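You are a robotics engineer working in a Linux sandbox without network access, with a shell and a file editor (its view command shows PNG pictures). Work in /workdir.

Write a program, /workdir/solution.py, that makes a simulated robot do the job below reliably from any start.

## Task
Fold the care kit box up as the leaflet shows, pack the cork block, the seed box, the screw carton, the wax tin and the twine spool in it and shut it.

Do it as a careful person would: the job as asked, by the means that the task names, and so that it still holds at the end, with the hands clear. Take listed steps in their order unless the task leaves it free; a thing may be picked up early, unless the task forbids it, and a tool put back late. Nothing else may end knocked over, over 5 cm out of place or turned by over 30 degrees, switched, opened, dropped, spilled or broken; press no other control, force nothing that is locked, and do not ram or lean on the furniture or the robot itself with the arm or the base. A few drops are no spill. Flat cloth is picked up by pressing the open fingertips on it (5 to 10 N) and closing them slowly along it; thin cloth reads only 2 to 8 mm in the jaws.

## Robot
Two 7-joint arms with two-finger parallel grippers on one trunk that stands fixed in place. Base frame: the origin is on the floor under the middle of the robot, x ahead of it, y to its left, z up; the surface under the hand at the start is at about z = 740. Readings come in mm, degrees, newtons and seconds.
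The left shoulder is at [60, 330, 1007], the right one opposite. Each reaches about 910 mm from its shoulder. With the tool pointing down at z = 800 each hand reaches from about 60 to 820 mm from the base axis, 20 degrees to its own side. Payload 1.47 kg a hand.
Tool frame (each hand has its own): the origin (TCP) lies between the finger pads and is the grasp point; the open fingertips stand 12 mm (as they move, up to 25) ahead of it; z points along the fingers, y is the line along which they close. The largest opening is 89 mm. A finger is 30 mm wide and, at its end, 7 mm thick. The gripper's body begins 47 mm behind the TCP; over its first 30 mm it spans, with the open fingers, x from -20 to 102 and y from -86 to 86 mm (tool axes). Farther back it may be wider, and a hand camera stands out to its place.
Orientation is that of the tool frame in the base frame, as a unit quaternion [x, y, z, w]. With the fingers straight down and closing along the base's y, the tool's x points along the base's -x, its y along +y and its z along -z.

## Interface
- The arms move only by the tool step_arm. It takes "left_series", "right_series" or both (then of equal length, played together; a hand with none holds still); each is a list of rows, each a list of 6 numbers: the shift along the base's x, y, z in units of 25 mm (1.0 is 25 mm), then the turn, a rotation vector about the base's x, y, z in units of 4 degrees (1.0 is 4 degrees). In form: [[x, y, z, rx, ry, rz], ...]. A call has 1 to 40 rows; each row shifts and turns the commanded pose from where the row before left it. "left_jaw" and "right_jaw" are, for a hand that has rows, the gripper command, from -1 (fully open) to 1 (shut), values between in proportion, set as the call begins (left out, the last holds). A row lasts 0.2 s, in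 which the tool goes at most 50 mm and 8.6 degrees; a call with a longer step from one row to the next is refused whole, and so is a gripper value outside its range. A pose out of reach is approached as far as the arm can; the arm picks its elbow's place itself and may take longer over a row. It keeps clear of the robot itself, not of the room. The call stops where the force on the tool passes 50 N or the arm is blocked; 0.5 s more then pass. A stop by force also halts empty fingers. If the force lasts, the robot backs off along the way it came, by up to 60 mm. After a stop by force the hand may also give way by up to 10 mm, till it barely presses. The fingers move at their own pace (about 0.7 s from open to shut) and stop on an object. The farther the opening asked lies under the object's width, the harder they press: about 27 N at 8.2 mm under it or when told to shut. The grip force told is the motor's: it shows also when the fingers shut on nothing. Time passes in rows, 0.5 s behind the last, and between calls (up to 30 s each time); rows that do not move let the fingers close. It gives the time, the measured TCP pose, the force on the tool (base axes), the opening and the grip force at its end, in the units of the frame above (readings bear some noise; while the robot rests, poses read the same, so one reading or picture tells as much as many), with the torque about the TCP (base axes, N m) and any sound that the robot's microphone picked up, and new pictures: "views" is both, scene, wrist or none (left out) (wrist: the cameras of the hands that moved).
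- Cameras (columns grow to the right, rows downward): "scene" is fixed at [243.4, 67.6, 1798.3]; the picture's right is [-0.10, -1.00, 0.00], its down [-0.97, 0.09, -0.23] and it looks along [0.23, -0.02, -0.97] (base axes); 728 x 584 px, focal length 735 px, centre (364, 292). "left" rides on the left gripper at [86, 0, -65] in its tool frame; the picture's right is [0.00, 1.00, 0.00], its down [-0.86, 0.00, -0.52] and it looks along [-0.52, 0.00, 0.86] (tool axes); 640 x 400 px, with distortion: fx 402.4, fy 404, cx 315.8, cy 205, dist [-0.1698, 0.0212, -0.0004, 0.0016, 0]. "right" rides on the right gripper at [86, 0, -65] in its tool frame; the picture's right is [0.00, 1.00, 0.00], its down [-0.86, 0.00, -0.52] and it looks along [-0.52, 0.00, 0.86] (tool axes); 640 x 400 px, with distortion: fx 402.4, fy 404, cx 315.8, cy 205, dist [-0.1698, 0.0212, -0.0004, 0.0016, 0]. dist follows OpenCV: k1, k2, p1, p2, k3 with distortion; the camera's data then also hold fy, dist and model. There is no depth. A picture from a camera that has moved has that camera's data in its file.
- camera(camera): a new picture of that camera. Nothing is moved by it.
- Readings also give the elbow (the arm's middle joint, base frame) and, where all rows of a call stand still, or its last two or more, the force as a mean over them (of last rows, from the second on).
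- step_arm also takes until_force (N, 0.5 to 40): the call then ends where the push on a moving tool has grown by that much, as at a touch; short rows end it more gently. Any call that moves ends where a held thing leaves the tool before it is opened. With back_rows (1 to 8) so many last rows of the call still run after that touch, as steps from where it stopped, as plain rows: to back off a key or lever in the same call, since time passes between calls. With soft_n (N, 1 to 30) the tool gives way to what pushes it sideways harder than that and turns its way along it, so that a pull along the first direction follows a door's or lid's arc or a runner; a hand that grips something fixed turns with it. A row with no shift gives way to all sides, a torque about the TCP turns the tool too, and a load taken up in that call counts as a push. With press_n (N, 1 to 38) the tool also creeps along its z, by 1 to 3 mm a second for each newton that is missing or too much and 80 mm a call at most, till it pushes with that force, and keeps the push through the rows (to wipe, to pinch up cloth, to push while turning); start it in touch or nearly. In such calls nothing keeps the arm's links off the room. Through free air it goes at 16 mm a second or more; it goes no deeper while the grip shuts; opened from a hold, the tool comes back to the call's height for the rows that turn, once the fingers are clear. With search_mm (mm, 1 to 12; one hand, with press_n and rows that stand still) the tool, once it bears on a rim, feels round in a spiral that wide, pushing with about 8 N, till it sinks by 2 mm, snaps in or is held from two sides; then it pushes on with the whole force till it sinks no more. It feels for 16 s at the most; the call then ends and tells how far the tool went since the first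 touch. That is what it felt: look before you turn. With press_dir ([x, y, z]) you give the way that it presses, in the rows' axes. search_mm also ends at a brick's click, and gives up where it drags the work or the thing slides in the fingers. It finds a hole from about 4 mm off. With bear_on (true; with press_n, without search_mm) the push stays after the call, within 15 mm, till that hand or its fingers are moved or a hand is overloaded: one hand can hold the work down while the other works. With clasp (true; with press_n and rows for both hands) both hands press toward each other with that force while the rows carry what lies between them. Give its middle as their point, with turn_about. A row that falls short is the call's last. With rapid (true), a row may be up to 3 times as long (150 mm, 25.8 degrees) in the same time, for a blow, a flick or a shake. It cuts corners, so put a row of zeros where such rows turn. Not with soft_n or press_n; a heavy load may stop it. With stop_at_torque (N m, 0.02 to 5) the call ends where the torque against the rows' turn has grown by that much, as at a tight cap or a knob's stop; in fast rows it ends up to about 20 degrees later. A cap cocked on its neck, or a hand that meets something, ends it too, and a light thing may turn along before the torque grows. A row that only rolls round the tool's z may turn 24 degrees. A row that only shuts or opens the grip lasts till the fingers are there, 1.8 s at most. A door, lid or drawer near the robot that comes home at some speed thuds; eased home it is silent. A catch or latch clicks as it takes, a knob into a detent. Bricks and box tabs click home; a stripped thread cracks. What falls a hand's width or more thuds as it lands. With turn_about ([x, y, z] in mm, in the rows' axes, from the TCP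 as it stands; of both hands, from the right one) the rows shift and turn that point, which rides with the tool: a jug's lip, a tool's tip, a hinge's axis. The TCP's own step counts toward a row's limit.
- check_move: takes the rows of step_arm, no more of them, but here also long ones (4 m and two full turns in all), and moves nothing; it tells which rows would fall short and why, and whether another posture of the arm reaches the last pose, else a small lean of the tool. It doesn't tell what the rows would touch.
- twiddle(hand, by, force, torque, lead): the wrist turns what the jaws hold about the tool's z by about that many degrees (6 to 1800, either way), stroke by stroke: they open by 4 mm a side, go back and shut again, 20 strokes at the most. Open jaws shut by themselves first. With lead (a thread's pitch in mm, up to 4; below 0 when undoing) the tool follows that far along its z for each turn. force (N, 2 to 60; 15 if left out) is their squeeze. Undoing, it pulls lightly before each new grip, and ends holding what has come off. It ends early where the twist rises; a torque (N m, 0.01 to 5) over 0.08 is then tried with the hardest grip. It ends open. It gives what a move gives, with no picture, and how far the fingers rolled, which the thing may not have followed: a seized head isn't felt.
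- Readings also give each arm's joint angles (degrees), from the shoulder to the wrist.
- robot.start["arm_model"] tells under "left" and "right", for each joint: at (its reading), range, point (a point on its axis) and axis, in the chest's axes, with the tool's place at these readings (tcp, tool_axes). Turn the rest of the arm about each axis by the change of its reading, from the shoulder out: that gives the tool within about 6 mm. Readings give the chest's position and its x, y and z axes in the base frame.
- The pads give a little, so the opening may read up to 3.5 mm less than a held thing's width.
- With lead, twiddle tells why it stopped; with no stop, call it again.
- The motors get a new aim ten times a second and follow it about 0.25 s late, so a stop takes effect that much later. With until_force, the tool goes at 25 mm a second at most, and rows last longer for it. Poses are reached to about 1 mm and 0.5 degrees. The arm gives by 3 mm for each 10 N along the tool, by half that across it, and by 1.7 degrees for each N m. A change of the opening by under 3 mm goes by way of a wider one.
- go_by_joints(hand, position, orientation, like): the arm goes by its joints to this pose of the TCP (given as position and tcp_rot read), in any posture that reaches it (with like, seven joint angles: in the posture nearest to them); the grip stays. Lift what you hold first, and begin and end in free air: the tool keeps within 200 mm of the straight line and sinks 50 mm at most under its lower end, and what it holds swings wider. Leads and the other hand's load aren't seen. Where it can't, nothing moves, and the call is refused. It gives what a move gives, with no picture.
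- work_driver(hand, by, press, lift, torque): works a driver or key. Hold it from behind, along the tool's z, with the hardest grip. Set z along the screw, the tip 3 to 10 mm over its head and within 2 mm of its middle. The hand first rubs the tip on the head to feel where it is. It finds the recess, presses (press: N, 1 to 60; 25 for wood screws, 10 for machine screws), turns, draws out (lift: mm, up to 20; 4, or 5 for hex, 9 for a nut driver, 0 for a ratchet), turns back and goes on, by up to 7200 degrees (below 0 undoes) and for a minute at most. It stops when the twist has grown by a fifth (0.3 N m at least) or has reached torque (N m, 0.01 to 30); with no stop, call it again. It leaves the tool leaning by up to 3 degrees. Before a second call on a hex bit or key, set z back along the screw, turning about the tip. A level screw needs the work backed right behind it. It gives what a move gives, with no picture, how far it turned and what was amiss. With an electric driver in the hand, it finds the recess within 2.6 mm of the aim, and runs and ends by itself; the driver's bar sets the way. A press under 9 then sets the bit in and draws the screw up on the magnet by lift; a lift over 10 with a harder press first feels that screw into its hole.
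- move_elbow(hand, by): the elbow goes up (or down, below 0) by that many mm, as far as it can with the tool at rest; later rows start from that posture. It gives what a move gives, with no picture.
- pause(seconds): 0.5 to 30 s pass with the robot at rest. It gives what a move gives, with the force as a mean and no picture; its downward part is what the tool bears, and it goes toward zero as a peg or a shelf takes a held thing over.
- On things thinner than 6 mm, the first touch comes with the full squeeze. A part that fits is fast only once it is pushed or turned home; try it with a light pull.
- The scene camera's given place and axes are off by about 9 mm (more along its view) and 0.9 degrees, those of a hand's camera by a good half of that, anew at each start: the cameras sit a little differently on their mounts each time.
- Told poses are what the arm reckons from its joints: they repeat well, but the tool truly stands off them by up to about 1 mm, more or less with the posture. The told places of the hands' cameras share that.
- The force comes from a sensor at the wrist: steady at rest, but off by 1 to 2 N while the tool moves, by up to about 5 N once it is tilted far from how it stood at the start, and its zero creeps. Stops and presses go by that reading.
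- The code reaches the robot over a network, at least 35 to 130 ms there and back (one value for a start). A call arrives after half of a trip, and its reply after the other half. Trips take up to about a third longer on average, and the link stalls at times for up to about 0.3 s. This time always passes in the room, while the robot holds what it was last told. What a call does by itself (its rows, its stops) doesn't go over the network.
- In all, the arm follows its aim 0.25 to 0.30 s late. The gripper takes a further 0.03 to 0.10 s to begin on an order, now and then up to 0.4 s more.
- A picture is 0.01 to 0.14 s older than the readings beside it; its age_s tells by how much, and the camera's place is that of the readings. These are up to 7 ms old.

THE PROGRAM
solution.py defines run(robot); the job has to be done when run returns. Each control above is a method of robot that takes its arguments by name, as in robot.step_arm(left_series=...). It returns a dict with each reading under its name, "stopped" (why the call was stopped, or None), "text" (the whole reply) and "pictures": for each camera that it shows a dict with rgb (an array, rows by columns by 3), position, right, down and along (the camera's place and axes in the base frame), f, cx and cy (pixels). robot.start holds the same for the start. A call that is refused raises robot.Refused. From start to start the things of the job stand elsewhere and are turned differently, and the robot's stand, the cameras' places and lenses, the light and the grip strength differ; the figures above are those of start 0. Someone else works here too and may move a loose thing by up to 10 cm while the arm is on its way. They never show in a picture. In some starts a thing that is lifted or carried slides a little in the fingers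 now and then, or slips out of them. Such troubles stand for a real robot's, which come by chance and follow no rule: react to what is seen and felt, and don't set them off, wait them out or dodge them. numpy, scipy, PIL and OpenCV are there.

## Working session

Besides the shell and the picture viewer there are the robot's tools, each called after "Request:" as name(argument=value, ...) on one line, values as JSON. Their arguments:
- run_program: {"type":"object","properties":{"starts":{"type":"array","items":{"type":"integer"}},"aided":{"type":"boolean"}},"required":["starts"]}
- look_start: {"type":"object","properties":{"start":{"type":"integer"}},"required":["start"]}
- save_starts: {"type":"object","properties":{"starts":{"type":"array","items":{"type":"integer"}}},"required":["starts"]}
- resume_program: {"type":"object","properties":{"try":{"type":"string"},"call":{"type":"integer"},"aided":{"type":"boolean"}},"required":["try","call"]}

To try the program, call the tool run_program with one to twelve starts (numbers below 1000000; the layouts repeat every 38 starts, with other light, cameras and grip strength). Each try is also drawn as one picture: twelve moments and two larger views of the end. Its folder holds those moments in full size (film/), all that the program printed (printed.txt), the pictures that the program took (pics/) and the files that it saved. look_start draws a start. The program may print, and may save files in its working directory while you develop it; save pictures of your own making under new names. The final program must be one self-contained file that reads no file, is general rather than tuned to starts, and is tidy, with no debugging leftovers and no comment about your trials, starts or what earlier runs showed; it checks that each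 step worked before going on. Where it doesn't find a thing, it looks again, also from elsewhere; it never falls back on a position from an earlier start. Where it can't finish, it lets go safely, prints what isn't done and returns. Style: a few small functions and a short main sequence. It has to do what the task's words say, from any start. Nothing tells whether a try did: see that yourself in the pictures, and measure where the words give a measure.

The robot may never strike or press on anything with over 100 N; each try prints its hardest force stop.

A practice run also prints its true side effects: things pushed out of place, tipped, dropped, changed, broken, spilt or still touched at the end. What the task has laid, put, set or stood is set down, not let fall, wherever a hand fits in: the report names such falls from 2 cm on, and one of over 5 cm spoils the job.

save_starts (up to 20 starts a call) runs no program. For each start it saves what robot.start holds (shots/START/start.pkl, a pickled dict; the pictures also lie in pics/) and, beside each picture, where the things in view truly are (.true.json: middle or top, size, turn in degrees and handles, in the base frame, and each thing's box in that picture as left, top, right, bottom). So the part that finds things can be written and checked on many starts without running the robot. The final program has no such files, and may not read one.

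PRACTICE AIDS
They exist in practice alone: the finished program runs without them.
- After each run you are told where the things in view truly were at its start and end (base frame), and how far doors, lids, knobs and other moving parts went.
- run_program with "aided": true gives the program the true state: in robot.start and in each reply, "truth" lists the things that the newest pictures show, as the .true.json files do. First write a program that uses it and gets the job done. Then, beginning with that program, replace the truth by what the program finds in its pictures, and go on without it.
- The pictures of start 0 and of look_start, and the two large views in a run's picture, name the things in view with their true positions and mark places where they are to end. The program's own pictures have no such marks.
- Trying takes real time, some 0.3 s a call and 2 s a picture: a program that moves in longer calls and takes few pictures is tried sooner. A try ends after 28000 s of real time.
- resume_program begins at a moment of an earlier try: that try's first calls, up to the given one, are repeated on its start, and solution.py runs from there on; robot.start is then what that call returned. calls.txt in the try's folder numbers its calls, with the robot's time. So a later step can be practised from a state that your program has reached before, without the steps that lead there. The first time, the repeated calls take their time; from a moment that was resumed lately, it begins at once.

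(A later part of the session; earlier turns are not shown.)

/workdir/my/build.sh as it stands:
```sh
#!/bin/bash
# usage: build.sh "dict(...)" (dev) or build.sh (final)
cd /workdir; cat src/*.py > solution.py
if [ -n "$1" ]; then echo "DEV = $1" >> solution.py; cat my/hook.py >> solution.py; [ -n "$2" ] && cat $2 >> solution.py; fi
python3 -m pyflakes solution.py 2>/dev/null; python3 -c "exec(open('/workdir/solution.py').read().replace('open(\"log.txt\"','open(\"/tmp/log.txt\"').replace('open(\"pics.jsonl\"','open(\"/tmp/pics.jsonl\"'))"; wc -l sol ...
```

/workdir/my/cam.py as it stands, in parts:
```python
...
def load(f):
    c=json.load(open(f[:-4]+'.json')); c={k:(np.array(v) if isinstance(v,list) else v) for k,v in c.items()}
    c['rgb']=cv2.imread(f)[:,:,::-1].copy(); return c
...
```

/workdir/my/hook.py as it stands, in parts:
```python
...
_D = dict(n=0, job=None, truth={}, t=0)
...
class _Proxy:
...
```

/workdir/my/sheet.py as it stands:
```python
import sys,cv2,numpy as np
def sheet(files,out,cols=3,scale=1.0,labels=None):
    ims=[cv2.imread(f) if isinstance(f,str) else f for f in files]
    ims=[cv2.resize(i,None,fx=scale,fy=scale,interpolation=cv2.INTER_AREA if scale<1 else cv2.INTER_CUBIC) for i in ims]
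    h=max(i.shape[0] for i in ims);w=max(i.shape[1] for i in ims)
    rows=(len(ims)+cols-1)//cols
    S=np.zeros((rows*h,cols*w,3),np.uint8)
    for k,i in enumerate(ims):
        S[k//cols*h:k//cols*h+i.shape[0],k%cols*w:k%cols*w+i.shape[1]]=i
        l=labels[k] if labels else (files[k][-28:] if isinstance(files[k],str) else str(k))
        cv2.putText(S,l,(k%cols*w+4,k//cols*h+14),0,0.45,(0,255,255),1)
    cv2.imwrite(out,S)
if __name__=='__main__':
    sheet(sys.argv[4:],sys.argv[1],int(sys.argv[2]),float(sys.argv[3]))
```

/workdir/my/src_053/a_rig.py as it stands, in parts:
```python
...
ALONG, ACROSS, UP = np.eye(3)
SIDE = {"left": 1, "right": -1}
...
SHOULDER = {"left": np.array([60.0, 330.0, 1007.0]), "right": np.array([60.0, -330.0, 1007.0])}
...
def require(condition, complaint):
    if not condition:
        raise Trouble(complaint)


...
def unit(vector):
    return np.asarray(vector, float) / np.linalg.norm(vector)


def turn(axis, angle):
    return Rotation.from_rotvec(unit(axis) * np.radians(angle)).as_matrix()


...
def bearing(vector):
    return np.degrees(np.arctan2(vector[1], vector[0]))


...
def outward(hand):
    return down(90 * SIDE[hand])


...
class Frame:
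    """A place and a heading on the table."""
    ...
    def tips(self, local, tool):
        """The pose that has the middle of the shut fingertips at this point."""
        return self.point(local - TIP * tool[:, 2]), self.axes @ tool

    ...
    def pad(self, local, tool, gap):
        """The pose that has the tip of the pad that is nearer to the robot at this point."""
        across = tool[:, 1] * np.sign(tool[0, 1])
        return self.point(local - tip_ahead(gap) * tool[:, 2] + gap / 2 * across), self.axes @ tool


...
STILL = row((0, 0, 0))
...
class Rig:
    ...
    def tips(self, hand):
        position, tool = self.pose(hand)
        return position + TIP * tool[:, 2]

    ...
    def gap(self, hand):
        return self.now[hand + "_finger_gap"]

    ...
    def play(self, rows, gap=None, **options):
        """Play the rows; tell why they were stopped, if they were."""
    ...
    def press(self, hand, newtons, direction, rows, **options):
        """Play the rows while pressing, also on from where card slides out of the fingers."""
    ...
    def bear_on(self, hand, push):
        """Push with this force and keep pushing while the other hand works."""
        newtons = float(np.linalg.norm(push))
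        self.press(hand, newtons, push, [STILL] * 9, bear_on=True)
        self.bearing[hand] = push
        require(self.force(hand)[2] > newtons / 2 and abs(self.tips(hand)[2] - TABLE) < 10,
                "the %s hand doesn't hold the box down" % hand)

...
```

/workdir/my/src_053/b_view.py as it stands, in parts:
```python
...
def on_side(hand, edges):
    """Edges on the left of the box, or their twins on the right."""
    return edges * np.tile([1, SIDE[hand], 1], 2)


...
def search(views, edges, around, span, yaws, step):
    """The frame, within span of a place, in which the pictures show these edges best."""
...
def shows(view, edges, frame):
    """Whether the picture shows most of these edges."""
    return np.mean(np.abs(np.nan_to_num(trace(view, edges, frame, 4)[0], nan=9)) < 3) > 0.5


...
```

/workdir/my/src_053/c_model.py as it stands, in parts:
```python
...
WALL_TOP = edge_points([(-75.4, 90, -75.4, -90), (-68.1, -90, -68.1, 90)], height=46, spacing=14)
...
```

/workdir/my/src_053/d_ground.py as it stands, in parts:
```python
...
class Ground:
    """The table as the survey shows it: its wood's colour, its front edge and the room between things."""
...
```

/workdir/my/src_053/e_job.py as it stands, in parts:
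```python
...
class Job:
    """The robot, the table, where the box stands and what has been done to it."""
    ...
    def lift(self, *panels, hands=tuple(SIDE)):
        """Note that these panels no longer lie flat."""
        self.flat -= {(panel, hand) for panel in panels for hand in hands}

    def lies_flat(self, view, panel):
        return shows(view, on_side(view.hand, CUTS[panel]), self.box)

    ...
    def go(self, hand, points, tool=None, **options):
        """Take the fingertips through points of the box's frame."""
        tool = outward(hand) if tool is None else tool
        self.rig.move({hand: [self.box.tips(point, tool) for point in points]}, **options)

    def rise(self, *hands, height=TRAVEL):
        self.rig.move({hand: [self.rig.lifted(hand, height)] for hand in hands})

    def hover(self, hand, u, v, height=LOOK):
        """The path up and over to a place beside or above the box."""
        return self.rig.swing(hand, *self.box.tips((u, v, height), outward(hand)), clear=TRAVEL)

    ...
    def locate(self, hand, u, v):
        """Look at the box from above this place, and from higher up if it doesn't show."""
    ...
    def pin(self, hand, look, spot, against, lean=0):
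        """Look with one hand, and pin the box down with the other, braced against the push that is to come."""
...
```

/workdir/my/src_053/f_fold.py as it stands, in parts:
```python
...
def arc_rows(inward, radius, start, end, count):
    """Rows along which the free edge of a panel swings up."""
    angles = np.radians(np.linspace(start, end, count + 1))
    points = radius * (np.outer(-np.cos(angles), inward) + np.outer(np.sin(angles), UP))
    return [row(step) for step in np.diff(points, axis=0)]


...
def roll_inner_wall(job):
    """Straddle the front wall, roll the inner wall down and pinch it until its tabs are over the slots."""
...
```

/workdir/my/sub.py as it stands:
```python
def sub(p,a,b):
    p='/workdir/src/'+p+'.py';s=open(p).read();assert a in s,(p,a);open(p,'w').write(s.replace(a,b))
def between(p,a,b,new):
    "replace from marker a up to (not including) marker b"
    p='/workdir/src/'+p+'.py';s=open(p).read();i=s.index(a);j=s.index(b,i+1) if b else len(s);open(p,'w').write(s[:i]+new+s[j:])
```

```bash
cd /workdir && for r in 052_start0 052_start1 052_start3 052_start5 053_start0 053_start8 053_start17 053_start11 049_start2; do echo $r; grep -E "^[0-9]+ t[0-9]+ (roll_inner_wall|grip<roll_inner)" runs/$r/log.txt | python3 -c "
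import sys,re
o=[]
for l in sys.stdin:
    m=re.search(r'L \[\s*(\S+)\s+(\S+)\s+(\S+?)\s*\] F\[\s*(\S+)\s+(\S+)\s+(\S+?)\s*\] g(\S+)',l); u,v,w,a,b,c,g=map(float,m.groups())
    if w>60: continue
    o.append('%.0f,%.0f F%.0f,%.0f g%.0f%s'%(u,w,a,c,g,'!' if 'stopped' in l else '*' if 'click' in l else ''))
    if 'grip<' in l: print('  ',' | '.join(o)); o=[]
"; done; ls runs/053_start11/pics | grep png | sed -n '33,44p'
```

```text
052_start0
   -57,11 F1,5 g47 | -60,1 F1,4 g46 | -65,2 F2,6 g46 | -62,4 F5,6 g29 | -65,4 F7,3 g26 | -67,5 F9,4 g22 | -70,5 F5,3 g17 | -70,5 F5,2 g16 | -70,5 F2,3 g15 | -70,6 F2,5 g14 | -70,6 F0,-0 g30
052_start1
   -58,9 F1,4 g46 | -59,2 F2,4 g47 | -66,2 F2,5 g47 | -63,4 F5,4 g27 | -70,4 F0,6 g9 | -70,4 F4,4 g10 | -71,4 F2,2 g10 | -73,2 F-1,2 g30*
052_start3
   -59,10 F1,5 g46 | -58,1 F2,5 g47 | -67,2 F3,3 g47 | -63,3 F5,2 g29 | -66,4 F4,3 g22 | -71,4 F0,3 g10 | -71,3 F2,1 g11 | -71,3 F1,-1 g9 | -72,3 F0,0 g30*
052_start5
   -58,12 F1,5 g47 | -58,2 F2,5 g48 | -67,0 F2,5 g47 | -62,4 F4,4 g27 | -70,3 F0,4 g9 | -71,3 F4,2 g10 | -71,3 F2,-1 g10 | -71,4 F0,1 g30*
053_start0
   -58,9 F2,5 g47 | -58,2 F2,5 g48 | -66,1 F3,5 g48 | -63,4 F4,6 g27 | -66,4 F4,6 g21 | -68,4 F3,6 g16 | -69,4 F2,5 g14 | -70,4 F2,3 g14 | -72,4 F1,4 g9 | -72,4 F0,-0 g30*
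053_start8
   -57,12 F2,6 g47 | -58,0 F2,5 g48 | -66,1 F2,6 g47 | -63,4 F1,2 g28! | -64,4 F3,0 g27 | -67,5 F1,1 g19 | -71,5 F-3,2 g11 | -70,5 F-3,2 g12 | -70,4 F-5,3 g10 | -68,4 F-0,0 g30*
053_start17
   -57,12 F1,5 g47 | -60,0 F1,4 g47 | -66,2 F2,3 g47 | -63,2 F4,0 g29 | -69,3 F1,-1 g20 | -70,3 F-1,-3 g11! | -70,3 F-3,-3 g11 | -70,4 F-2,-7 g11 | -70,4 F-3,-4 g10! | -70,3 F-2,-4 g10 | -71,3 F-0,-1 g30*
053_start11
   -64,29 F-6,7 g50! | -60,28 F2,1 g46! | -59,9 F2,2 g46 | -59,2 F2,5 g46 | -61,2 F7,3 g47 | -66,4 F5,4 g30 | -67,3 F4,4 g28 | -68,4 F3,4 g25 | -68,5 F2,3 g24 | -68,6 F2,2 g24 | -68,6 F3,3 g24 | -68,7 F3,8 g23 | -67,8 F2,1 g30
   -55,44 F-2,8 g47! | -56,45 F-1,6 g46! | -56,45 F-2,9 g48! | -63,7 F-7,7 g52 | -58,3 F-6,9 g52 | -60,3 F2,8 g52 | -64,4 F3,6 g51 | -66,4 F4,6 g51 | -68,3 F3,4 g48 | -68,5 F3,2 g45 | -67,7 F3,4 g41 | -69,8 F2,10 g44 | -71,8 F-2,16 g47 | -71,10 F-2,5 g45
   -60,39 F0,0 g46! | -59,35 F0,-0 g46! | -58,9 F1,2 g46 | -59,2 F0,5 g46 | -63,2 F4,3 g47 | -65,2 F4,1 g46 | -66,2 F6,-2 g45 | -74,4 F-1,-2 g16! | -70,4 F-5,1 g11 | -72,4 F-3,-4 g12 | -70,5 F-3,-4 g10 | -70,4 F0,0 g30*
049_start2
   -62,10 F2,4 g51! | -62,9 F-5,8 g50 | -61,3 F-11,13 g53 | -61,3 F-5,13 g53 | -62,3 F3,7 g53 | -66,4 F5,6 g52 | -68,3 F5,4 g49 | -68,5 F4,2 g45 | -68,6 F4,1 g42 | -69,6 F5,4 g44 | -71,8 F0,12 g47 | -71,8 F0,3 g46
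   -60,39 F-2,-1 g46! | -58,8 F-0,1 g46 | -58,2 F0,2 g46 | -63,2 F4,3 g46 | -69,4 F-0,-0 g27! | -67,4 F-0,-0 g27! | -67,4 F-3,1 g27 | -68,4 F-5,2 g19 | -68,4 F-6,2 g17 | -68,5 F-6,0 g15 | -68,5 F-5,-2 g15 | -68,5 F-5,-2 g14 | -70,5 F-5,-1 g10 | -70,6 F-0,-0 g30*
165_left.png
188_right.png
194_right.png
198_right.png
208_left.png
233_right.png
241_right.png
244_right.png
248_right.png
258_left.png
279_right.png
289_right.png
```

```bash
cd /workdir && python3 my/sheet.py /tmp/s.png 2 1.0 runs/053_start11/pics/{165_left,188_right,208_left,233_right,258_left,279_right}.png; grep -E "recognise" runs/053_start11/log.txt | sed -n '17,32p'; sed -n '128,140p' runs/053_start11/calls.txt | cut -c1-100
```

```text
   recognise True 468.8 -142.0 -0.9 agree 0.78
   recognise True 471.6 -143.6 -0.3 agree 0.65
   recognise True 472.2 -144.2 -0.3 agree 1.00
   recognise True 473.4 -144.3 -0.2 agree 0.62
   recognise True 476.5 -145.2 0.8 agree 1.00
   recognise True 489.9 -144.1 2.9 agree 0.98
   recognise True 491.0 -144.0 2.9 agree 1.00
   recognise True 492.2 -144.2 3.0 agree 0.83
   recognise True 496.6 -145.3 4.6 agree 0.66
   recognise True 516.1 -141.1 4.9 agree 1.00
   recognise True 471.9 -145.5 1.5 agree 0.81
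   recognise True 472.5 -146.0 1.6 agree 1.00
   recognise True 472.8 -146.1 1.6 agree 0.81
   recognise True 477.7 -148.0 3.1 agree 0.67
   recognise True 477.9 -149.2 2.8 agree 0.69
   recognise True 399.7 -137.4 0.6 agree 1.00
128 234.3 s step_arm
129 235.6 s step_arm
130 239.4 s step_arm
131 241.0 s step_arm
132 242.6 s step_arm
133 245.0 s step_arm
134 246.2 s step_arm
135 247.8 s step_arm
136 247.8 s camera
137 249.3 s step_arm
138 250.1 s step_arm
139 253.1 s step_arm
140 254.0 s step_arm
```

View /tmp/s.png

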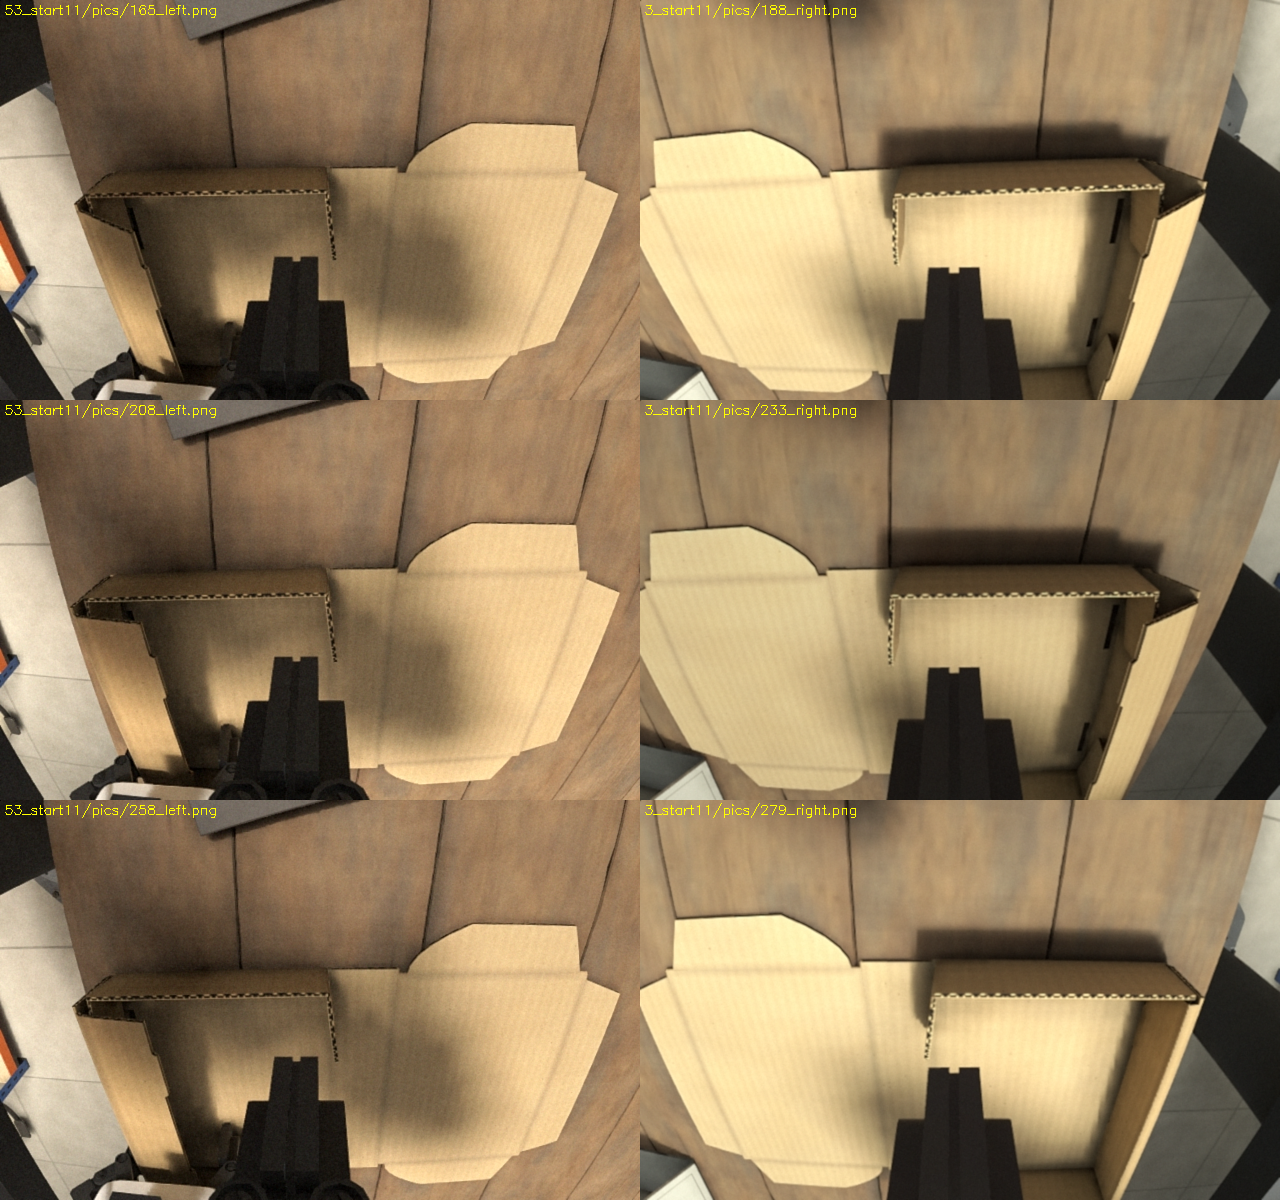

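```bash
cd /workdir && cat > my/x_base.py <<'E'

def _load(robot, run, k):
    job = Job(_Proxy(robot)); _D["job"] = job
    st = _pk.load(open("/workdir/runs/%s/state%d.pkl" % (run, k), "rb"))
    job.rig.mounts, job.flat, job.box, job.station = st["mounts"], st["flat"], Frame(*st["box"]), Frame(*st["station"])
    job.placing = globals().get(st["placing"])
    job.ground = Ground.__new__(Ground); job.ground.__dict__.update(st["ground"])
    for name, (f, floor, q) in st["goods"].items():
        G = job.goods[name]; G.frame, G.floor, G.quality = f and Frame(*f), floor, q
    return job
def _watch(job, cams=("left",)):
    mv = job.rig.move
    def move(*a, **k):
        mv(*a, **k)
        for c in cams: job.rig.robot.camera(camera=c)
    job.rig.move = move
E
cat > my/x_roll.py <<'E'
def run(robot):
    job = _load(robot, "053_start11", 6)
    job.rig.bearing["right"] = 20 * unit(0.33 * unit((SHOULDER["right"] - job.rig.tips("right")) * [1, 1, 0]) - UP)
    _watch(job)
    roll_inner_wall(job)
E
cat my/x_base.py my/x_roll.py > /tmp/x.py; my/build.sh "dict()" /tmp/x.py
```

```text
1427 solution.py
```

Request:
resume_program(try="053_start11", call=135, aided=true)

```text
start 11: the program ran to its end; ended at 275 s after 32 calls; force stops 0; side effects: pine bench is still touched; kit is still touched; kit front is still touched; picture: runs/054_start11/film.png
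truly, at the start (base frame, mm): care kit box middle [580.0, -138.0, 741.0], turned -131.0 degrees; cork block middle [524.0, 199.0, 763.0], turned -161.0 degrees; care kit box inside top [582.0, -139.0, 743.0], turned -131.0 degrees; seed box middle [595.0, 125.0, 762.0], turned -160.0 degrees; screw carton middle [502.0, 101.0, 765.0], turned -169.0 degrees; wax tin middle [545.0, 298.0, 763.0], turned -164.0 degrees; twine spool middle [453.0, 272.0, 767.0], turned -164.0 degrees; care kit box right front ear middle [426.0, -166.0, 741.0], turned to -0.0 degrees (shut 90.0, open 0.0); care kit box wall top middle [489.0, -59.0, 741.0], turned to -0.0 degrees (shut 90.0, open 0.0); care kit box front wall middle [508.0, -75.0, 741.0], turned to -0.0 degrees (shut 90.0, open 0.0); care kit box inner wall middle [471.0, -43.0, 741.0], turned to 0.0 degrees (shut 90.0, open 0.0); goods board middle [523.0, 200.0, 746.0], turned -164.0 degrees; care kit box right side middle [500.0, -231.0, 741.0], turned to 0.0 degrees (shut 90.0, open 0.0); care kit box left front ear middle [587.0, 19.0, 741.0], turned to -0.0 degrees (shut 90.0, open 0.0); care kit box right back ear middle [572.0, -293.0, 741.0], turned to 0.0 degrees (shut 90.0, open 0.0); care kit box back wall middle [653.0, -200.0, 741.0], turned to -0.0 degrees (shut 90.0, open 0.0)
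truly, at the end (base frame, mm): care kit box middle [473.0, -144.0, 741.0], turned -88.0 degrees; cork block middle [524.0, 199.0, 763.0], turned -161.0 degrees; care kit box inside top [475.0, -144.0, 743.0], turned -88.0 degrees; seed box middle [595.0, 125.0, 762.0], turned -160.0 degrees; screw carton middle [502.0, 101.0, 765.0], turned -169.0 degrees; wax tin middle [545.0, 298.0, 763.0], turned -164.0 degrees; twine spool middle [453.0, 272.0, 767.0], turned -164.0 degrees; care kit box right front ear middle [405.0, -223.0, 765.0], turned to 88.8 degrees (shut 90.0, open 0.0); care kit box inner wall middle [421.0, -146.0, 782.0], turned to 44.2 degrees (shut 90.0, open 0.0); care kit box left front ear middle [399.0, -70.0, 765.0], turned to 88.8 degrees (shut 90.0, open 0.0); care kit box front wall middle [397.0, -147.0, 763.0], turned to 84.6 degrees (shut 90.0, open 0.0); care kit box wall top middle [398.0, -147.0, 786.0], turned to 67.5 degrees (shut 90.0, open 0.0); care kit box right side middle [477.0, -247.0, 763.0], turned to 85.3 degrees (shut 90.0, open 0.0); care kit box left side middle [469.0, -41.0, 763.0], turned to 85.3 degrees (shut 90.0, open 0.0); care kit box right back ear middle [550.0, -220.0, 765.0], turned to 83.1 degrees (shut 90.0, open 0.0); care kit box back wall middle [569.0, -140.0, 741.0], turned to 0.0 degrees (shut 90.0, open 0.0)
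truly, parts that move: care kit box right front ear turns from 90 (shut) to 0 (open) degrees: -0 at the start, -24 to 147.7 on the way, 88.8 at the end; care kit box wall top turns from 90 (shut) to 0 (open) degrees: -0 at the start, -0.2 to 128.2 on the way, 67.5 at the end; care kit box front wall turns from 90 (shut) to 0 (open) degrees: -0 at the start, -0.1 to 90.6 on the way, 84.6 at the end; care kit box inner wall turns from 90 (shut) to 0 (open) degrees: 0 at the start, 0 to 79.4 on the way, 44.2 at the end; care kit box right side turns from 90 (shut) to 0 (open) degrees: 0 at the start, 0 to 144.7 on the way, 85.3 at the end; care kit box left front ear turns from 90 (shut) to 0 (open) degrees: -0 at the start, -20.1 to 149.1 on the way, 88.8 at the end; care kit box right back ear turns from 90 (shut) to 0 (open) degrees: 0 at the start, -24 to 149.8 on the way, 83.1 at the end; care kit box back wall turns from 90 (shut) to 0 (open) degrees: -0 at the start, -0 to 0.4 on the way, 0 at the end
```

```bash
cd /workdir && cat > my/xl.sh <<'E'
#!/bin/bash
# experiment log: moves with the angles of the picture after them
sed -E 's/^[0-9]+ t[0-9]+ [a-z_<]+ //; s/^[0-9]+ [a-z_<]* ?PIC (left|right|scene)/      /; s/ (rbe|lbe|bw|ls|rs)=[0-9]+//g; s/stopped in row/stop/; s/: the held thing left the tool.*//' runs/$1/log.txt | awk '/^       /{printf "%s",substr($0,6); next}{printf "\n%s",substr($0,1,150)}'; echo
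E
chmod +x my/xl.sh; my/xl.sh 054_start11
```

```text
L [ 60.7 129.8 145.6] F[-0.   0.1 -0.1] g0.0  box 475.0 -145.0 1.0 rfe=92 fw=84 iw=4 wt=68 lfe=95  box 475.0 -145.0 1.0 rfe=92 fw=84 iw=4 wt=68 lfe=95
   recognise True err [ 0.3 -0.6 -0.2] agree 0.90 was off [-3.3  1.4 -1.3]
L [-58.6 100.4 100.6] F[0.  0.2 0.1] g45.6  box 475.0 -145.0 1.0 rfe=92 fw=84 iw=4 wt=68 lfe=95
L [-59.1  76.5  73. ] F[ 0.3  0.1 -0.2] g45.6  box 475.0 -145.0 1.0 rfe=92 fw=84 iw=4 wt=68 lfe=95
L [-65.3  75.2  21.8] F[-0.4  2.5  5.4] g49.6 R [-42.6 -52.1  -4.1] F[ 2.  -3.5 19.5] g66.5 !! stop 12 (right hand)
L [-63.3  74.7  23.2] F[ 0.1 -0.   3. ] g47.9 R [-42.5 -52.1  -4.2] F[ 1.5 -2.7 21.4] g66.8 !! stop 2 (left hand)
L [-58.8  77.    9. ] F[ 1.6 -0.   2.8] g46.4  box 480.0 -147.0 -1.0 lfe=90 rfe=90 iw=48 fw=88 wt=98
L [-58.4  77.5   1.8] F[1.1 2.3 6.6] g46.8  box 478.0 -147.0 -1.0 lfe=90 rfe=90 iw=45 fw=88 wt=97
L [-61.5  77.5   1.8] F[6.2 0.8 4.9] g47.6  box 476.0 -146.0 -1.0 lfe=90 rfe=90 iw=45 fw=88 wt=97
L [-64.2  77.9   3.3] F[8.6 0.6 3. ] g29.2  box 474.0 -144.0 1.0 lfe=90 rfe=90 iw=56 fw=88 wt=97
L [-65.9  77.8   3.6] F[9.4 1.  2.2] g26.0  box 474.0 -144.0 2.0 lfe=90 rfe=90 iw=62 fw=88 wt=96
L [-67.4  77.9   4.2] F[9.8 2.2 2.9] g25.2  box 473.0 -144.0 2.0 lfe=90 rfe=90 iw=65 fw=88 wt=94
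L [-68.2  77.7   5.2] F[8.2 3.  3.5] g24.0  box 473.0 -144.0 2.0 lfe=90 rfe=90 iw=67 fw=88 wt=92
L [-69.3  77.8   5.6] F[5.3 3.9 1.9] g21.6  box 473.0 -144.0 2.0 lfe=90 rfe=90 iw=77 fw=88 wt=86
L [-69.1  77.3   6.3] F[5.  6.8 5.1] g21.2  box 473.0 -144.0 2.0 lfe=90 rfe=90 iw=78 fw=88 wt=86
L [-69.   76.9   7.5] F[ 4.  10.1  8.8] g21.2  box 473.0 -144.0 2.0 lfe=90 rfe=90 iw=79 fw=88 wt=84
L [-68.6  77.1   7.9] F[1.3 1.  1.8] g30.4
L [-76.5  72.3  61.2] F[ 0.2 -0.  -0.1] g29.9  box 473.0 -144.0 2.0 rfe=89 iw=44 lfe=89 fw=85 wt=68
```

```bash
cd /workdir && python3 - <<'E'
import sys; sys.path.insert(0,'/workdir/my')
from sub import *
between('f_fold','def raise_front_wall(job):','# ---------------------------------------------------------------- folding the lid','''def astride(job, hand, gap, *points, tilt=0):
    """A path of the outer pad of a hand that straddles the front wall."""
    v, tool = {"left": 77, "right": -54}[hand], turn(ACROSS, -tilt) @ outward(hand)
    return {hand: [job.box.pad((u, v, w), tool, gap) for u, w in points]}


def raise_front_wall(job):
    """Push the front wall upright with one pad; the other finger then pins the base."""
    rig, path = job.rig, partial(astride, job, "right")
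    view = job.pin("right", (60, -130), (48, 72), -0.15 * ALONG)
    rig.move(path(89, (-146, 85), (-146, 14)), gap=89)
    rig.move(path(64, (-129, 12), (-125, 3.5)), mm=6, gap=64)
    if job.lies_flat(view, "front wall"):
        inward = job.box.axes @ ALONG
        rig.press("right", 12, inward, [STILL] * 6 + arc_rows(inward, 43, 5, 50, 10))
    else:
        rig.move(path(64, (-108, 8), (-100, 24)), mm=6)
    rig.move(path(64, (-92, 30), (-77, 26)), mm=6)
    rig.move(path(64, (-78, 12), (-78, 3)), mm=8)
    job.bear_on("right", 20)


def roll_inner_wall(job):
    """Roll the inner wall down under one fingertip, and hold it there."""
    rig, path = job.rig, partial(astride, job, "left")
    job.locate("left", 60, 130)
    job.go("left", [(-67, 100, 100)], gap=50)
    rig.move(path(50, (-92, 75)))
    rig.move(path(50, (-92, 44), (-93, 34), (-97, 24), (-97, 10), (-96, 3)), mm=5, rest=1)
    rig.move(path(26, (-78, 3.5)), gap=26, rest=2)
    rig.move(path(22, (-77, 3.5)), gap=0, rest=2)


def pinch_tabs_home(job):
    """Pinch the double wall with both hands, rocking them while the tabs still scrape on the base."""
    rig = job.rig

    def both(gap, u, tilt=0):
        return astride(job, "left", gap, (u, 3.5), tilt=tilt) | astride(job, "right", gap, (u, 3.5), tilt=tilt)

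    rig.move(astride(job, "right", 26, (-78, 3.5)), gap=26, rest=2)
    rig.move(both(14, -76), gap=0, rest=4)
    for tilt in (6, 12, 0, 12):
        if rig.gap("left") > 12:
            rig.move(both(14, -76, tilt), rest=3)
    rig.move(both(10, -75.4), rest=2)
    rig.play({hand: [STILL] * 4 for hand in SIDE}, gap=35)
    job.rise(*SIDE)


def lock_front_wall(job):
    raise_front_wall(job)
    roll_inner_wall(job)
    pinch_tabs_home(job)
    job.rig.move(job.hover("left", 0, 190) | job.hover("right", 60, -130))
    require(shows(job.locate("right", 60, -130), on_side("right", WALL_TOP), job.box), "the tabs don't lock")
    job.lift("slot")


''')
E
cat > my/x_roll.py <<'E'
def run(robot):
    job = _load(robot, "053_start11", 6)
    job.rig.bearing["right"] = 20 * unit(0.33 * unit((SHOULDER["right"] - job.rig.tips("right")) * [1, 1, 0]) - UP)
    _watch(job)
    roll_inner_wall(job); pinch_tabs_home(job)
E
cat my/x_base.py my/x_roll.py > /tmp/x.py; my/build.sh "dict()" /tmp/x.py
```

```text
1438 solution.py
```

Request:
resume_program(try="053_start11", call=135, aided=true)

```text
start 11: the program ran to its end; ended at 268 s after 23 calls; force stops 0; side effects: none; picture: runs/055_start11/film.png
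truly, at the start (base frame, mm): care kit box middle [580.0, -138.0, 741.0], turned -131.0 degrees; cork block middle [524.0, 199.0, 763.0], turned -161.0 degrees; care kit box inside top [582.0, -139.0, 743.0], turned -131.0 degrees; seed box middle [595.0, 125.0, 762.0], turned -160.0 degrees; screw carton middle [502.0, 101.0, 765.0], turned -169.0 degrees; wax tin middle [545.0, 298.0, 763.0], turned -164.0 degrees; twine spool middle [453.0, 272.0, 767.0], turned -164.0 degrees; care kit box right front ear middle [426.0, -166.0, 741.0], turned to -0.0 degrees (shut 90.0, open 0.0); care kit box wall top middle [489.0, -59.0, 741.0], turned to -0.0 degrees (shut 90.0, open 0.0); care kit box front wall middle [508.0, -75.0, 741.0], turned to -0.0 degrees (shut 90.0, open 0.0); care kit box inner wall middle [471.0, -43.0, 741.0], turned to 0.0 degrees (shut 90.0, open 0.0); goods board middle [523.0, 200.0, 746.0], turned -164.0 degrees; care kit box right side middle [500.0, -231.0, 741.0], turned to 0.0 degrees (shut 90.0, open 0.0); care kit box left front ear middle [587.0, 19.0, 741.0], turned to -0.0 degrees (shut 90.0, open 0.0); care kit box right back ear middle [572.0, -293.0, 741.0], turned to 0.0 degrees (shut 90.0, open 0.0); care kit box back wall middle [653.0, -200.0, 741.0], turned to -0.0 degrees (shut 90.0, open 0.0)
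truly, at the end (base frame, mm): care kit box middle [478.0, -144.0, 742.0], turned -89.0 degrees; cork block middle [524.0, 199.0, 763.0], turned -161.0 degrees; care kit box inside top [480.0, -144.0, 743.0], turned -89.0 degrees; seed box middle [595.0, 125.0, 762.0], turned -160.0 degrees; screw carton middle [502.0, 101.0, 765.0], turned -169.0 degrees; wax tin middle [545.0, 298.0, 763.0], turned -164.0 degrees; twine spool middle [453.0, 272.0, 767.0], turned -164.0 degrees; care kit box left front ear middle [405.0, -70.0, 764.0], turned to 89.5 degrees (shut 90.0, open 0.0); care kit box right front ear middle [408.0, -220.0, 764.0], turned to 89.5 degrees (shut 90.0, open 0.0); care kit box wall top middle [407.0, -145.0, 785.0], turned to 80.9 degrees (shut 90.0, open 0.0); care kit box inner wall middle [411.0, -145.0, 765.0], turned to 98.0 degrees (shut 90.0, open 0.0); care kit box front wall middle [404.0, -145.0, 763.0], turned to 89.4 degrees (shut 90.0, open 0.0); care kit box left side middle [476.0, -42.0, 763.0], turned to 88.5 degrees (shut 90.0, open 0.0); care kit box right side middle [480.0, -246.0, 763.0], turned to 88.5 degrees (shut 90.0, open 0.0); care kit box left back ear middle [549.0, -65.0, 764.0], turned to 84.2 degrees (shut 90.0, open 0.0); care kit box right back ear middle [553.0, -220.0, 764.0], turned to 83.0 degrees (shut 90.0, open 0.0)
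truly, parts that move: care kit box right front ear turns from 90 (shut) to 0 (open) degrees: -0 at the start, -0 to 92.4 on the way, 89.5 at the end; care kit box wall top turns from 90 (shut) to 0 (open) degrees: -0 at the start, -0 to 98.3 on the way, 80.9 at the end; care kit box front wall turns from 90 (shut) to 0 (open) degrees: -0 at the start, -0 to 90 on the way, 89.4 at the end; care kit box inner wall turns from 90 (shut) to 0 (open) degrees: 0 at the start, 0 to 108.5 on the way, 98 at the end; care kit box right side turns from 90 (shut) to 0 (open) degrees: 0 at the start, 0 to 90.1 on the way, 88.5 at the end; care kit box left front ear turns from 90 (shut) to 0 (open) degrees: -0 at the start, -0 to 95.4 on the way, 89.5 at the end; care kit box right back ear turns from 90 (shut) to 0 (open) degrees: 0 at the start, 0 to 83.1 on the way, 83 at the end; care kit box back wall turns from 90 (shut) to 0 (open) degrees: -0 at the start, -0.2 to 0.1 on the way, -0 at the end
```

```bash
cd /workdir && my/xl.sh 055_start11
```

```text
L [ 60.7 129.8 145.6] F[-0.1 -0.   0.1] g0.0  box 475.0 -145.0 1.0 rfe=92 fw=84 iw=4 wt=68 lfe=95  box 475.0 -145.0 1.0 rfe=92 fw=84 iw=4 wt=68 lfe=95
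   recognise True err [ 0.2 -0.6 -0.2] agree 0.90 was off [-3.3  1.4 -1.3]
L [-66.6 100.4 100.6] F[-0.1  0.1  0. ] g50.3  box 475.0 -145.0 1.0 rfe=92 fw=84 iw=4 wt=68 lfe=95
L [-66.6  76.8  72. ] F[ 0.2  0.2 -0.1] g50.3  box 475.0 -145.0 1.0 rfe=92 fw=85 iw=3 wt=68 lfe=95
L [-70.8  76.1   2.7] F[1.6 0.5 5.9] g51.7  box 475.0 -145.0 1.0 lfe=90 rfe=90 iw=58 fw=88 wt=98
L [-63.   76.6   4.2] F[ 3.4 -0.2  5. ] g26.4  box 475.0 -145.0 1.0 lfe=90 rfe=90 iw=60 fw=88 wt=98
L [-65.   76.8   4.5] F[3.  0.9 7.8] g22.4  box 475.0 -145.0 1.0 lfe=90 rfe=90 iw=77 fw=88 wt=86
R [-45.5 -52.8  -0.3] F[ 0.1 -0.  -0.5] g64.4 !! stop 3 (right hand)
R [-66.1 -53.9   3.7] F[ 0.5 -0.2  0.2] g25.7  box 479.0 -145.0 0.0 lfe=90 rfe=90 iw=108 fw=90 wt=72
L [-69.1  77.    3.7] F[-0.8  0.1  0.5] g9.2 R [-68.8 -53.6   3.9] F[ 1.  -0.2 -0.5] g9.2  box 477.0 -145.0 0.0 lfe=90 rfe=90 iw=108 fw=90 wt=72
L [-70.8  76.9   4.3] F[-1.4 -0.9 -0.4] g9.2 R [-70.3 -53.8   4.3] F[1.7 1.3 0.2] g9.2  box 475.0 -145.0 0.0 lfe=90 rfe=90 iw=108 fw=90 wt=72
L [-69.9  77.    4.5] F[0.1 0.2 0.5] g34.3 R [-70.7 -54.3   3.8] F[-0.1  0.2 -0.5] g34.3 !! heard: click, click
L [-70.5  78.   65.9] F[ 0.2  0.3 -0.2] g34.3 R [-71.5 -54.3  65.5] F[-0.  -0.2 -0.6] g34.3  box 478.0 -144.0 1.0 lfe=90 rfe=90 wt=81 iw=98 fw=89
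```

```bash
cd /workdir && cat > my/x_roll.py <<'E'
def run(robot):
    job = _load(robot, "053_start11", 6)
    job.station = job.box = Frame(489.9, -144.1, 2.9)
    _watch(job, ("right",))
    lock_front_wall(job)
E
cat my/x_base.py my/x_roll.py > /tmp/x.py; my/build.sh "dict()" /tmp/x.py
```

```text
1438 solution.py
```

Request:
resume_program(try="053_start11", call=159, aided=true)

```text
start 11: the program ran to its end; ended at 330 s after 51 calls; force stops 0; side effects: none; picture: runs/056_start11/film.png
truly, at the start (base frame, mm): care kit box middle [580.0, -138.0, 741.0], turned -131.0 degrees; cork block middle [524.0, 199.0, 763.0], turned -161.0 degrees; care kit box inside top [582.0, -139.0, 743.0], turned -131.0 degrees; seed box middle [595.0, 125.0, 762.0], turned -160.0 degrees; screw carton middle [502.0, 101.0, 765.0], turned -169.0 degrees; wax tin middle [545.0, 298.0, 763.0], turned -164.0 degrees; twine spool middle [453.0, 272.0, 767.0], turned -164.0 degrees; care kit box right front ear middle [426.0, -166.0, 741.0], turned to -0.0 degrees (shut 90.0, open 0.0); care kit box wall top middle [489.0, -59.0, 741.0], turned to -0.0 degrees (shut 90.0, open 0.0); care kit box front wall middle [508.0, -75.0, 741.0], turned to -0.0 degrees (shut 90.0, open 0.0); care kit box inner wall middle [471.0, -43.0, 741.0], turned to 0.0 degrees (shut 90.0, open 0.0); goods board middle [523.0, 200.0, 746.0], turned -164.0 degrees; care kit box right side middle [500.0, -231.0, 741.0], turned to 0.0 degrees (shut 90.0, open 0.0); care kit box left front ear middle [587.0, 19.0, 741.0], turned to -0.0 degrees (shut 90.0, open 0.0); care kit box right back ear middle [572.0, -293.0, 741.0], turned to 0.0 degrees (shut 90.0, open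 0.0); care kit box back wall middle [653.0, -200.0, 741.0], turned to -0.0 degrees (shut 90.0, open 0.0)
truly, at the end (base frame, mm): care kit box middle [492.0, -145.0, 742.0], turned -88.0 degrees; care kit box inside top [493.0, -145.0, 743.0], turned -88.0 degrees; screw carton middle [502.0, 101.0, 765.0], turned -169.0 degrees; wax tin middle [545.0, 298.0, 763.0], turned -164.0 degrees; twine spool middle [453.0, 272.0, 767.0], turned -164.0 degrees; care kit box right back ear middle [568.0, -220.0, 763.0], turned to 82.8 degrees (shut 90.0, open 0.0); care kit box right side middle [496.0, -247.0, 763.0], turned to 88.6 degrees (shut 90.0, open 0.0); care kit box left side middle [488.0, -43.0, 763.0], turned to 88.5 degrees (shut 90.0, open 0.0); care kit box left back ear middle [562.0, -64.0, 764.0], turned to 84.0 degrees (shut 90.0, open 0.0); care kit box left front ear middle [418.0, -73.0, 764.0], turned to 89.5 degrees (shut 90.0, open 0.0); care kit box right front ear middle [424.0, -222.0, 764.0], turned to 89.5 degrees (shut 90.0, open 0.0); care kit box right lid wing middle [685.0, -250.0, 742.0], turned to 0.0 degrees (shut 90.0, open 0.0); care kit box back wall middle [587.0, -141.0, 742.0], turned to -0.0 degrees (shut 90.0, open 0.0); care kit box wall top middle [421.0, -147.0, 785.0], turned to 81.1 degrees (shut 90.0, open 0.0); goods board middle [523.0, 200.0, 746.0], turned -164.0 degrees; care kit box inner wall middle [425.0, -147.0, 764.0], turned to 97.9 degrees (shut 90.0, open 0.0)
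truly, parts that move: care kit box right front ear turns from 90 (shut) to 0 (open) degrees: -0 at the start, -0 to 93.1 on the way, 89.5 at the end; care kit box wall top turns from 90 (shut) to 0 (open) degrees: -0 at the start, -0 to 97.6 on the way, 81.1 at the end; care kit box front wall turns from 90 (shut) to 0 (open) degrees: -0 at the start, -0 to 90.7 on the way, 89.4 at the end; care kit box inner wall turns from 90 (shut) to 0 (open) degrees: 0 at the start, 0 to 109 on the way, 97.9 at the end; care kit box right side turns from 90 (shut) to 0 (open) degrees: 0 at the start, 0 to 90.8 on the way, 88.6 at the end; care kit box left front ear turns from 90 (shut) to 0 (open) degrees: -0 at the start, -0 to 95.3 on the way, 89.5 at the end; care kit box right back ear turns from 90 (shut) to 0 (open) degrees: 0 at the start, 0 to 83.1 on the way, 82.8 at the end; care kit box back wall turns from 90 (shut) to 0 (open) degrees: -0 at the start, -0 to 1.7 on the way, -0 at the end
```

```bash
cd /workdir && my/xl.sh 056_start11 | sed 's/ [lr]fe=[0-9]*//g'
```

```text
L [47.9 71.8 66.8] F[ 0.3 -0.  -0.2] g0.0 R [  60.3 -129.6  145.9] F[ 0.1 -0.  -0.6] g0.0  box 492.0 -144.0 2.0 iw=37 fw=50 wt=66
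R [  60.4 -130.7  146. ] F[ 0.2 -0.  -0.6] g0.0  box 492.0 -144.0 2.0 iw=37 fw=50 wt=66  box 492.0 -144.0 2.0 iw=37 fw=50 wt=66
   recognise True err [-1.2  0.4  0.9] agree 1.00 was off [-2.1 -0.   0.9]
L [47.4 72.2  8.2] F[0.1 0.2 0. ] g0.0  box 492.0 -144.0 2.0 iw=37 fw=50
L [45.4 73.7  2.7] F[-0.   3.2 38.1] g0.0
R [  61.1 -129.9  145.6] F[-0.  -0.1 -0.6] g0.0  box 492.0 -144.0 2.0 iw=37 fw=50  box 492.0 -144.0 2.0 iw=37 fw=50
   recognise True err [-0.4 -0.5  1.1] agree 1.00 was off [-1.2  0.4  0.9]
R [-102.8  -54.5    1.3] F[-0.2  0.  -0.7] g88.4  box 492.0 -144.0 2.0 wt=66 fw=50 iw=37
R [-92.  -54.   -1.4] F[-0.6  0.2  0.1] g63.6  box 492.0 -144.0 2.0 fw=41 wt=68 iw=38
   shows False 1/5
R [-67.9 -54.   18.2] F[-0.5  0.  -0.9] g63.6  box 492.0 -144.0 2.0 iw=38 wt=68 fw=54
R [-45.8 -53.9  21.2] F[-3.3 -0.1  1.1] g64.4  box 492.0 -144.0 3.0 iw=36 wt=60 fw=85
R [-44.9 -54.   -1.7] F[-2.5 -0.5  3.8] g64.4  box 492.0 -144.0 3.0 iw=36 fw=86 wt=59
R [-42.8 -54.   -4.3] F[-2.1 -1.9 22.5] g67.2
L [46.  73.7  3.2] F[-0.8  0.3  1.9] g0.0
L [ 59.8 130.6 144.6] F[0.1 0.2 0.1] g0.0  box 492.0 -144.0 3.0 iw=36 fw=86 wt=59  box 492.0 -144.0 3.0 iw=36 fw=86 wt=59
   recognise True err [ 1.1 -0.5 -0.2] agree 0.63 was off [-0.4 -0.5  0.1]
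L [-66.8 100.2  99.9] F[ 0.3  0.6 -0.1] g49.6  box 492.0 -144.0 3.0 iw=36 fw=86 wt=59
L [-66.7  77.   73.8] F[ 0.5  0.1 -0.1] g49.6  box 492.0 -144.0 3.0 iw=36 fw=87 wt=59
L [-71.2  77.3   1.4] F[0.4 1.7 3.7] g50.0  box 492.0 -144.0 3.0 iw=54 fw=88 wt=96
L [-64.   77.2   3.5] F[0.8 1.7 3.6] g28.7  box 491.0 -144.0 3.0 iw=58 fw=88 wt=96
L [-66.2  77.4   3.8] F[0.  2.1 4.6] g24.5  box 491.0 -144.0 3.0 iw=70 fw=89 wt=90
R [-45.6 -54.3  -1. ] F[-0.1  0.  -0.5] g65.3 !! stop 3 (right hand)
R [-64.9 -54.3   4. ] F[ 0.3 -0.2 -0.2] g25.7  box 495.0 -144.0 3.0 iw=96 fw=89 wt=74
L [-69.4  77.1   4. ] F[-1.7  1.   0.6] g9.2 R [-69.1 -53.8   3.8] F[ 1.8 -0.6 -0.8] g9.2  box 494.0 -144.0 2.0 iw=109 fw=90 wt=71
L [-71.1  76.7   4. ] F[-2.1  0.6  0.2] g9.5 R [-70.7 -54.    4.4] F[ 2.3 -0.4 -0.7] g9.2  box 493.0 -145.0 2.0 iw=109 fw=90 wt=72
L [-70.1  77.1   3.8] F[ 0.2 -0.   0.1] g34.3 R [-70.7 -53.9   4.4] F[-0.  -0.2 -0.6] g34.3 !! heard: click, click
L [-69.8  77.4  65.8] F[ 0.   0.5 -0.1] g34.3 R [-71.7 -53.6  65.7] F[-0.1 -0.3 -0.9] g34.3  box 492.0 -145.0 2.0 wt=81 iw=98 fw=89
L [ -0.8 189.4 146.5] F[ 0.4 -0.   0.2] g34.3 R [  60.5 -130.1  146.7] F[-0.4  0.5 -0.6] g34.3  box 492.0 -145.0 2.0 wt=81
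R [  60.4 -130.2  145.7] F[ 0.1  0.1 -0.8] g0.0  box 492.0 -145.0 2.0 wt=81  box 492.0 -145.0 2.0 wt=81
   recognise True err [-0.6 -0.2  0.8] agree 0.71 was off [1.1 0.5 0.8]
   shows True 24/26
```

```bash
cd /workdir; my/build.sh "dict(tries=3)"
```

```text
1417 solution.py
```

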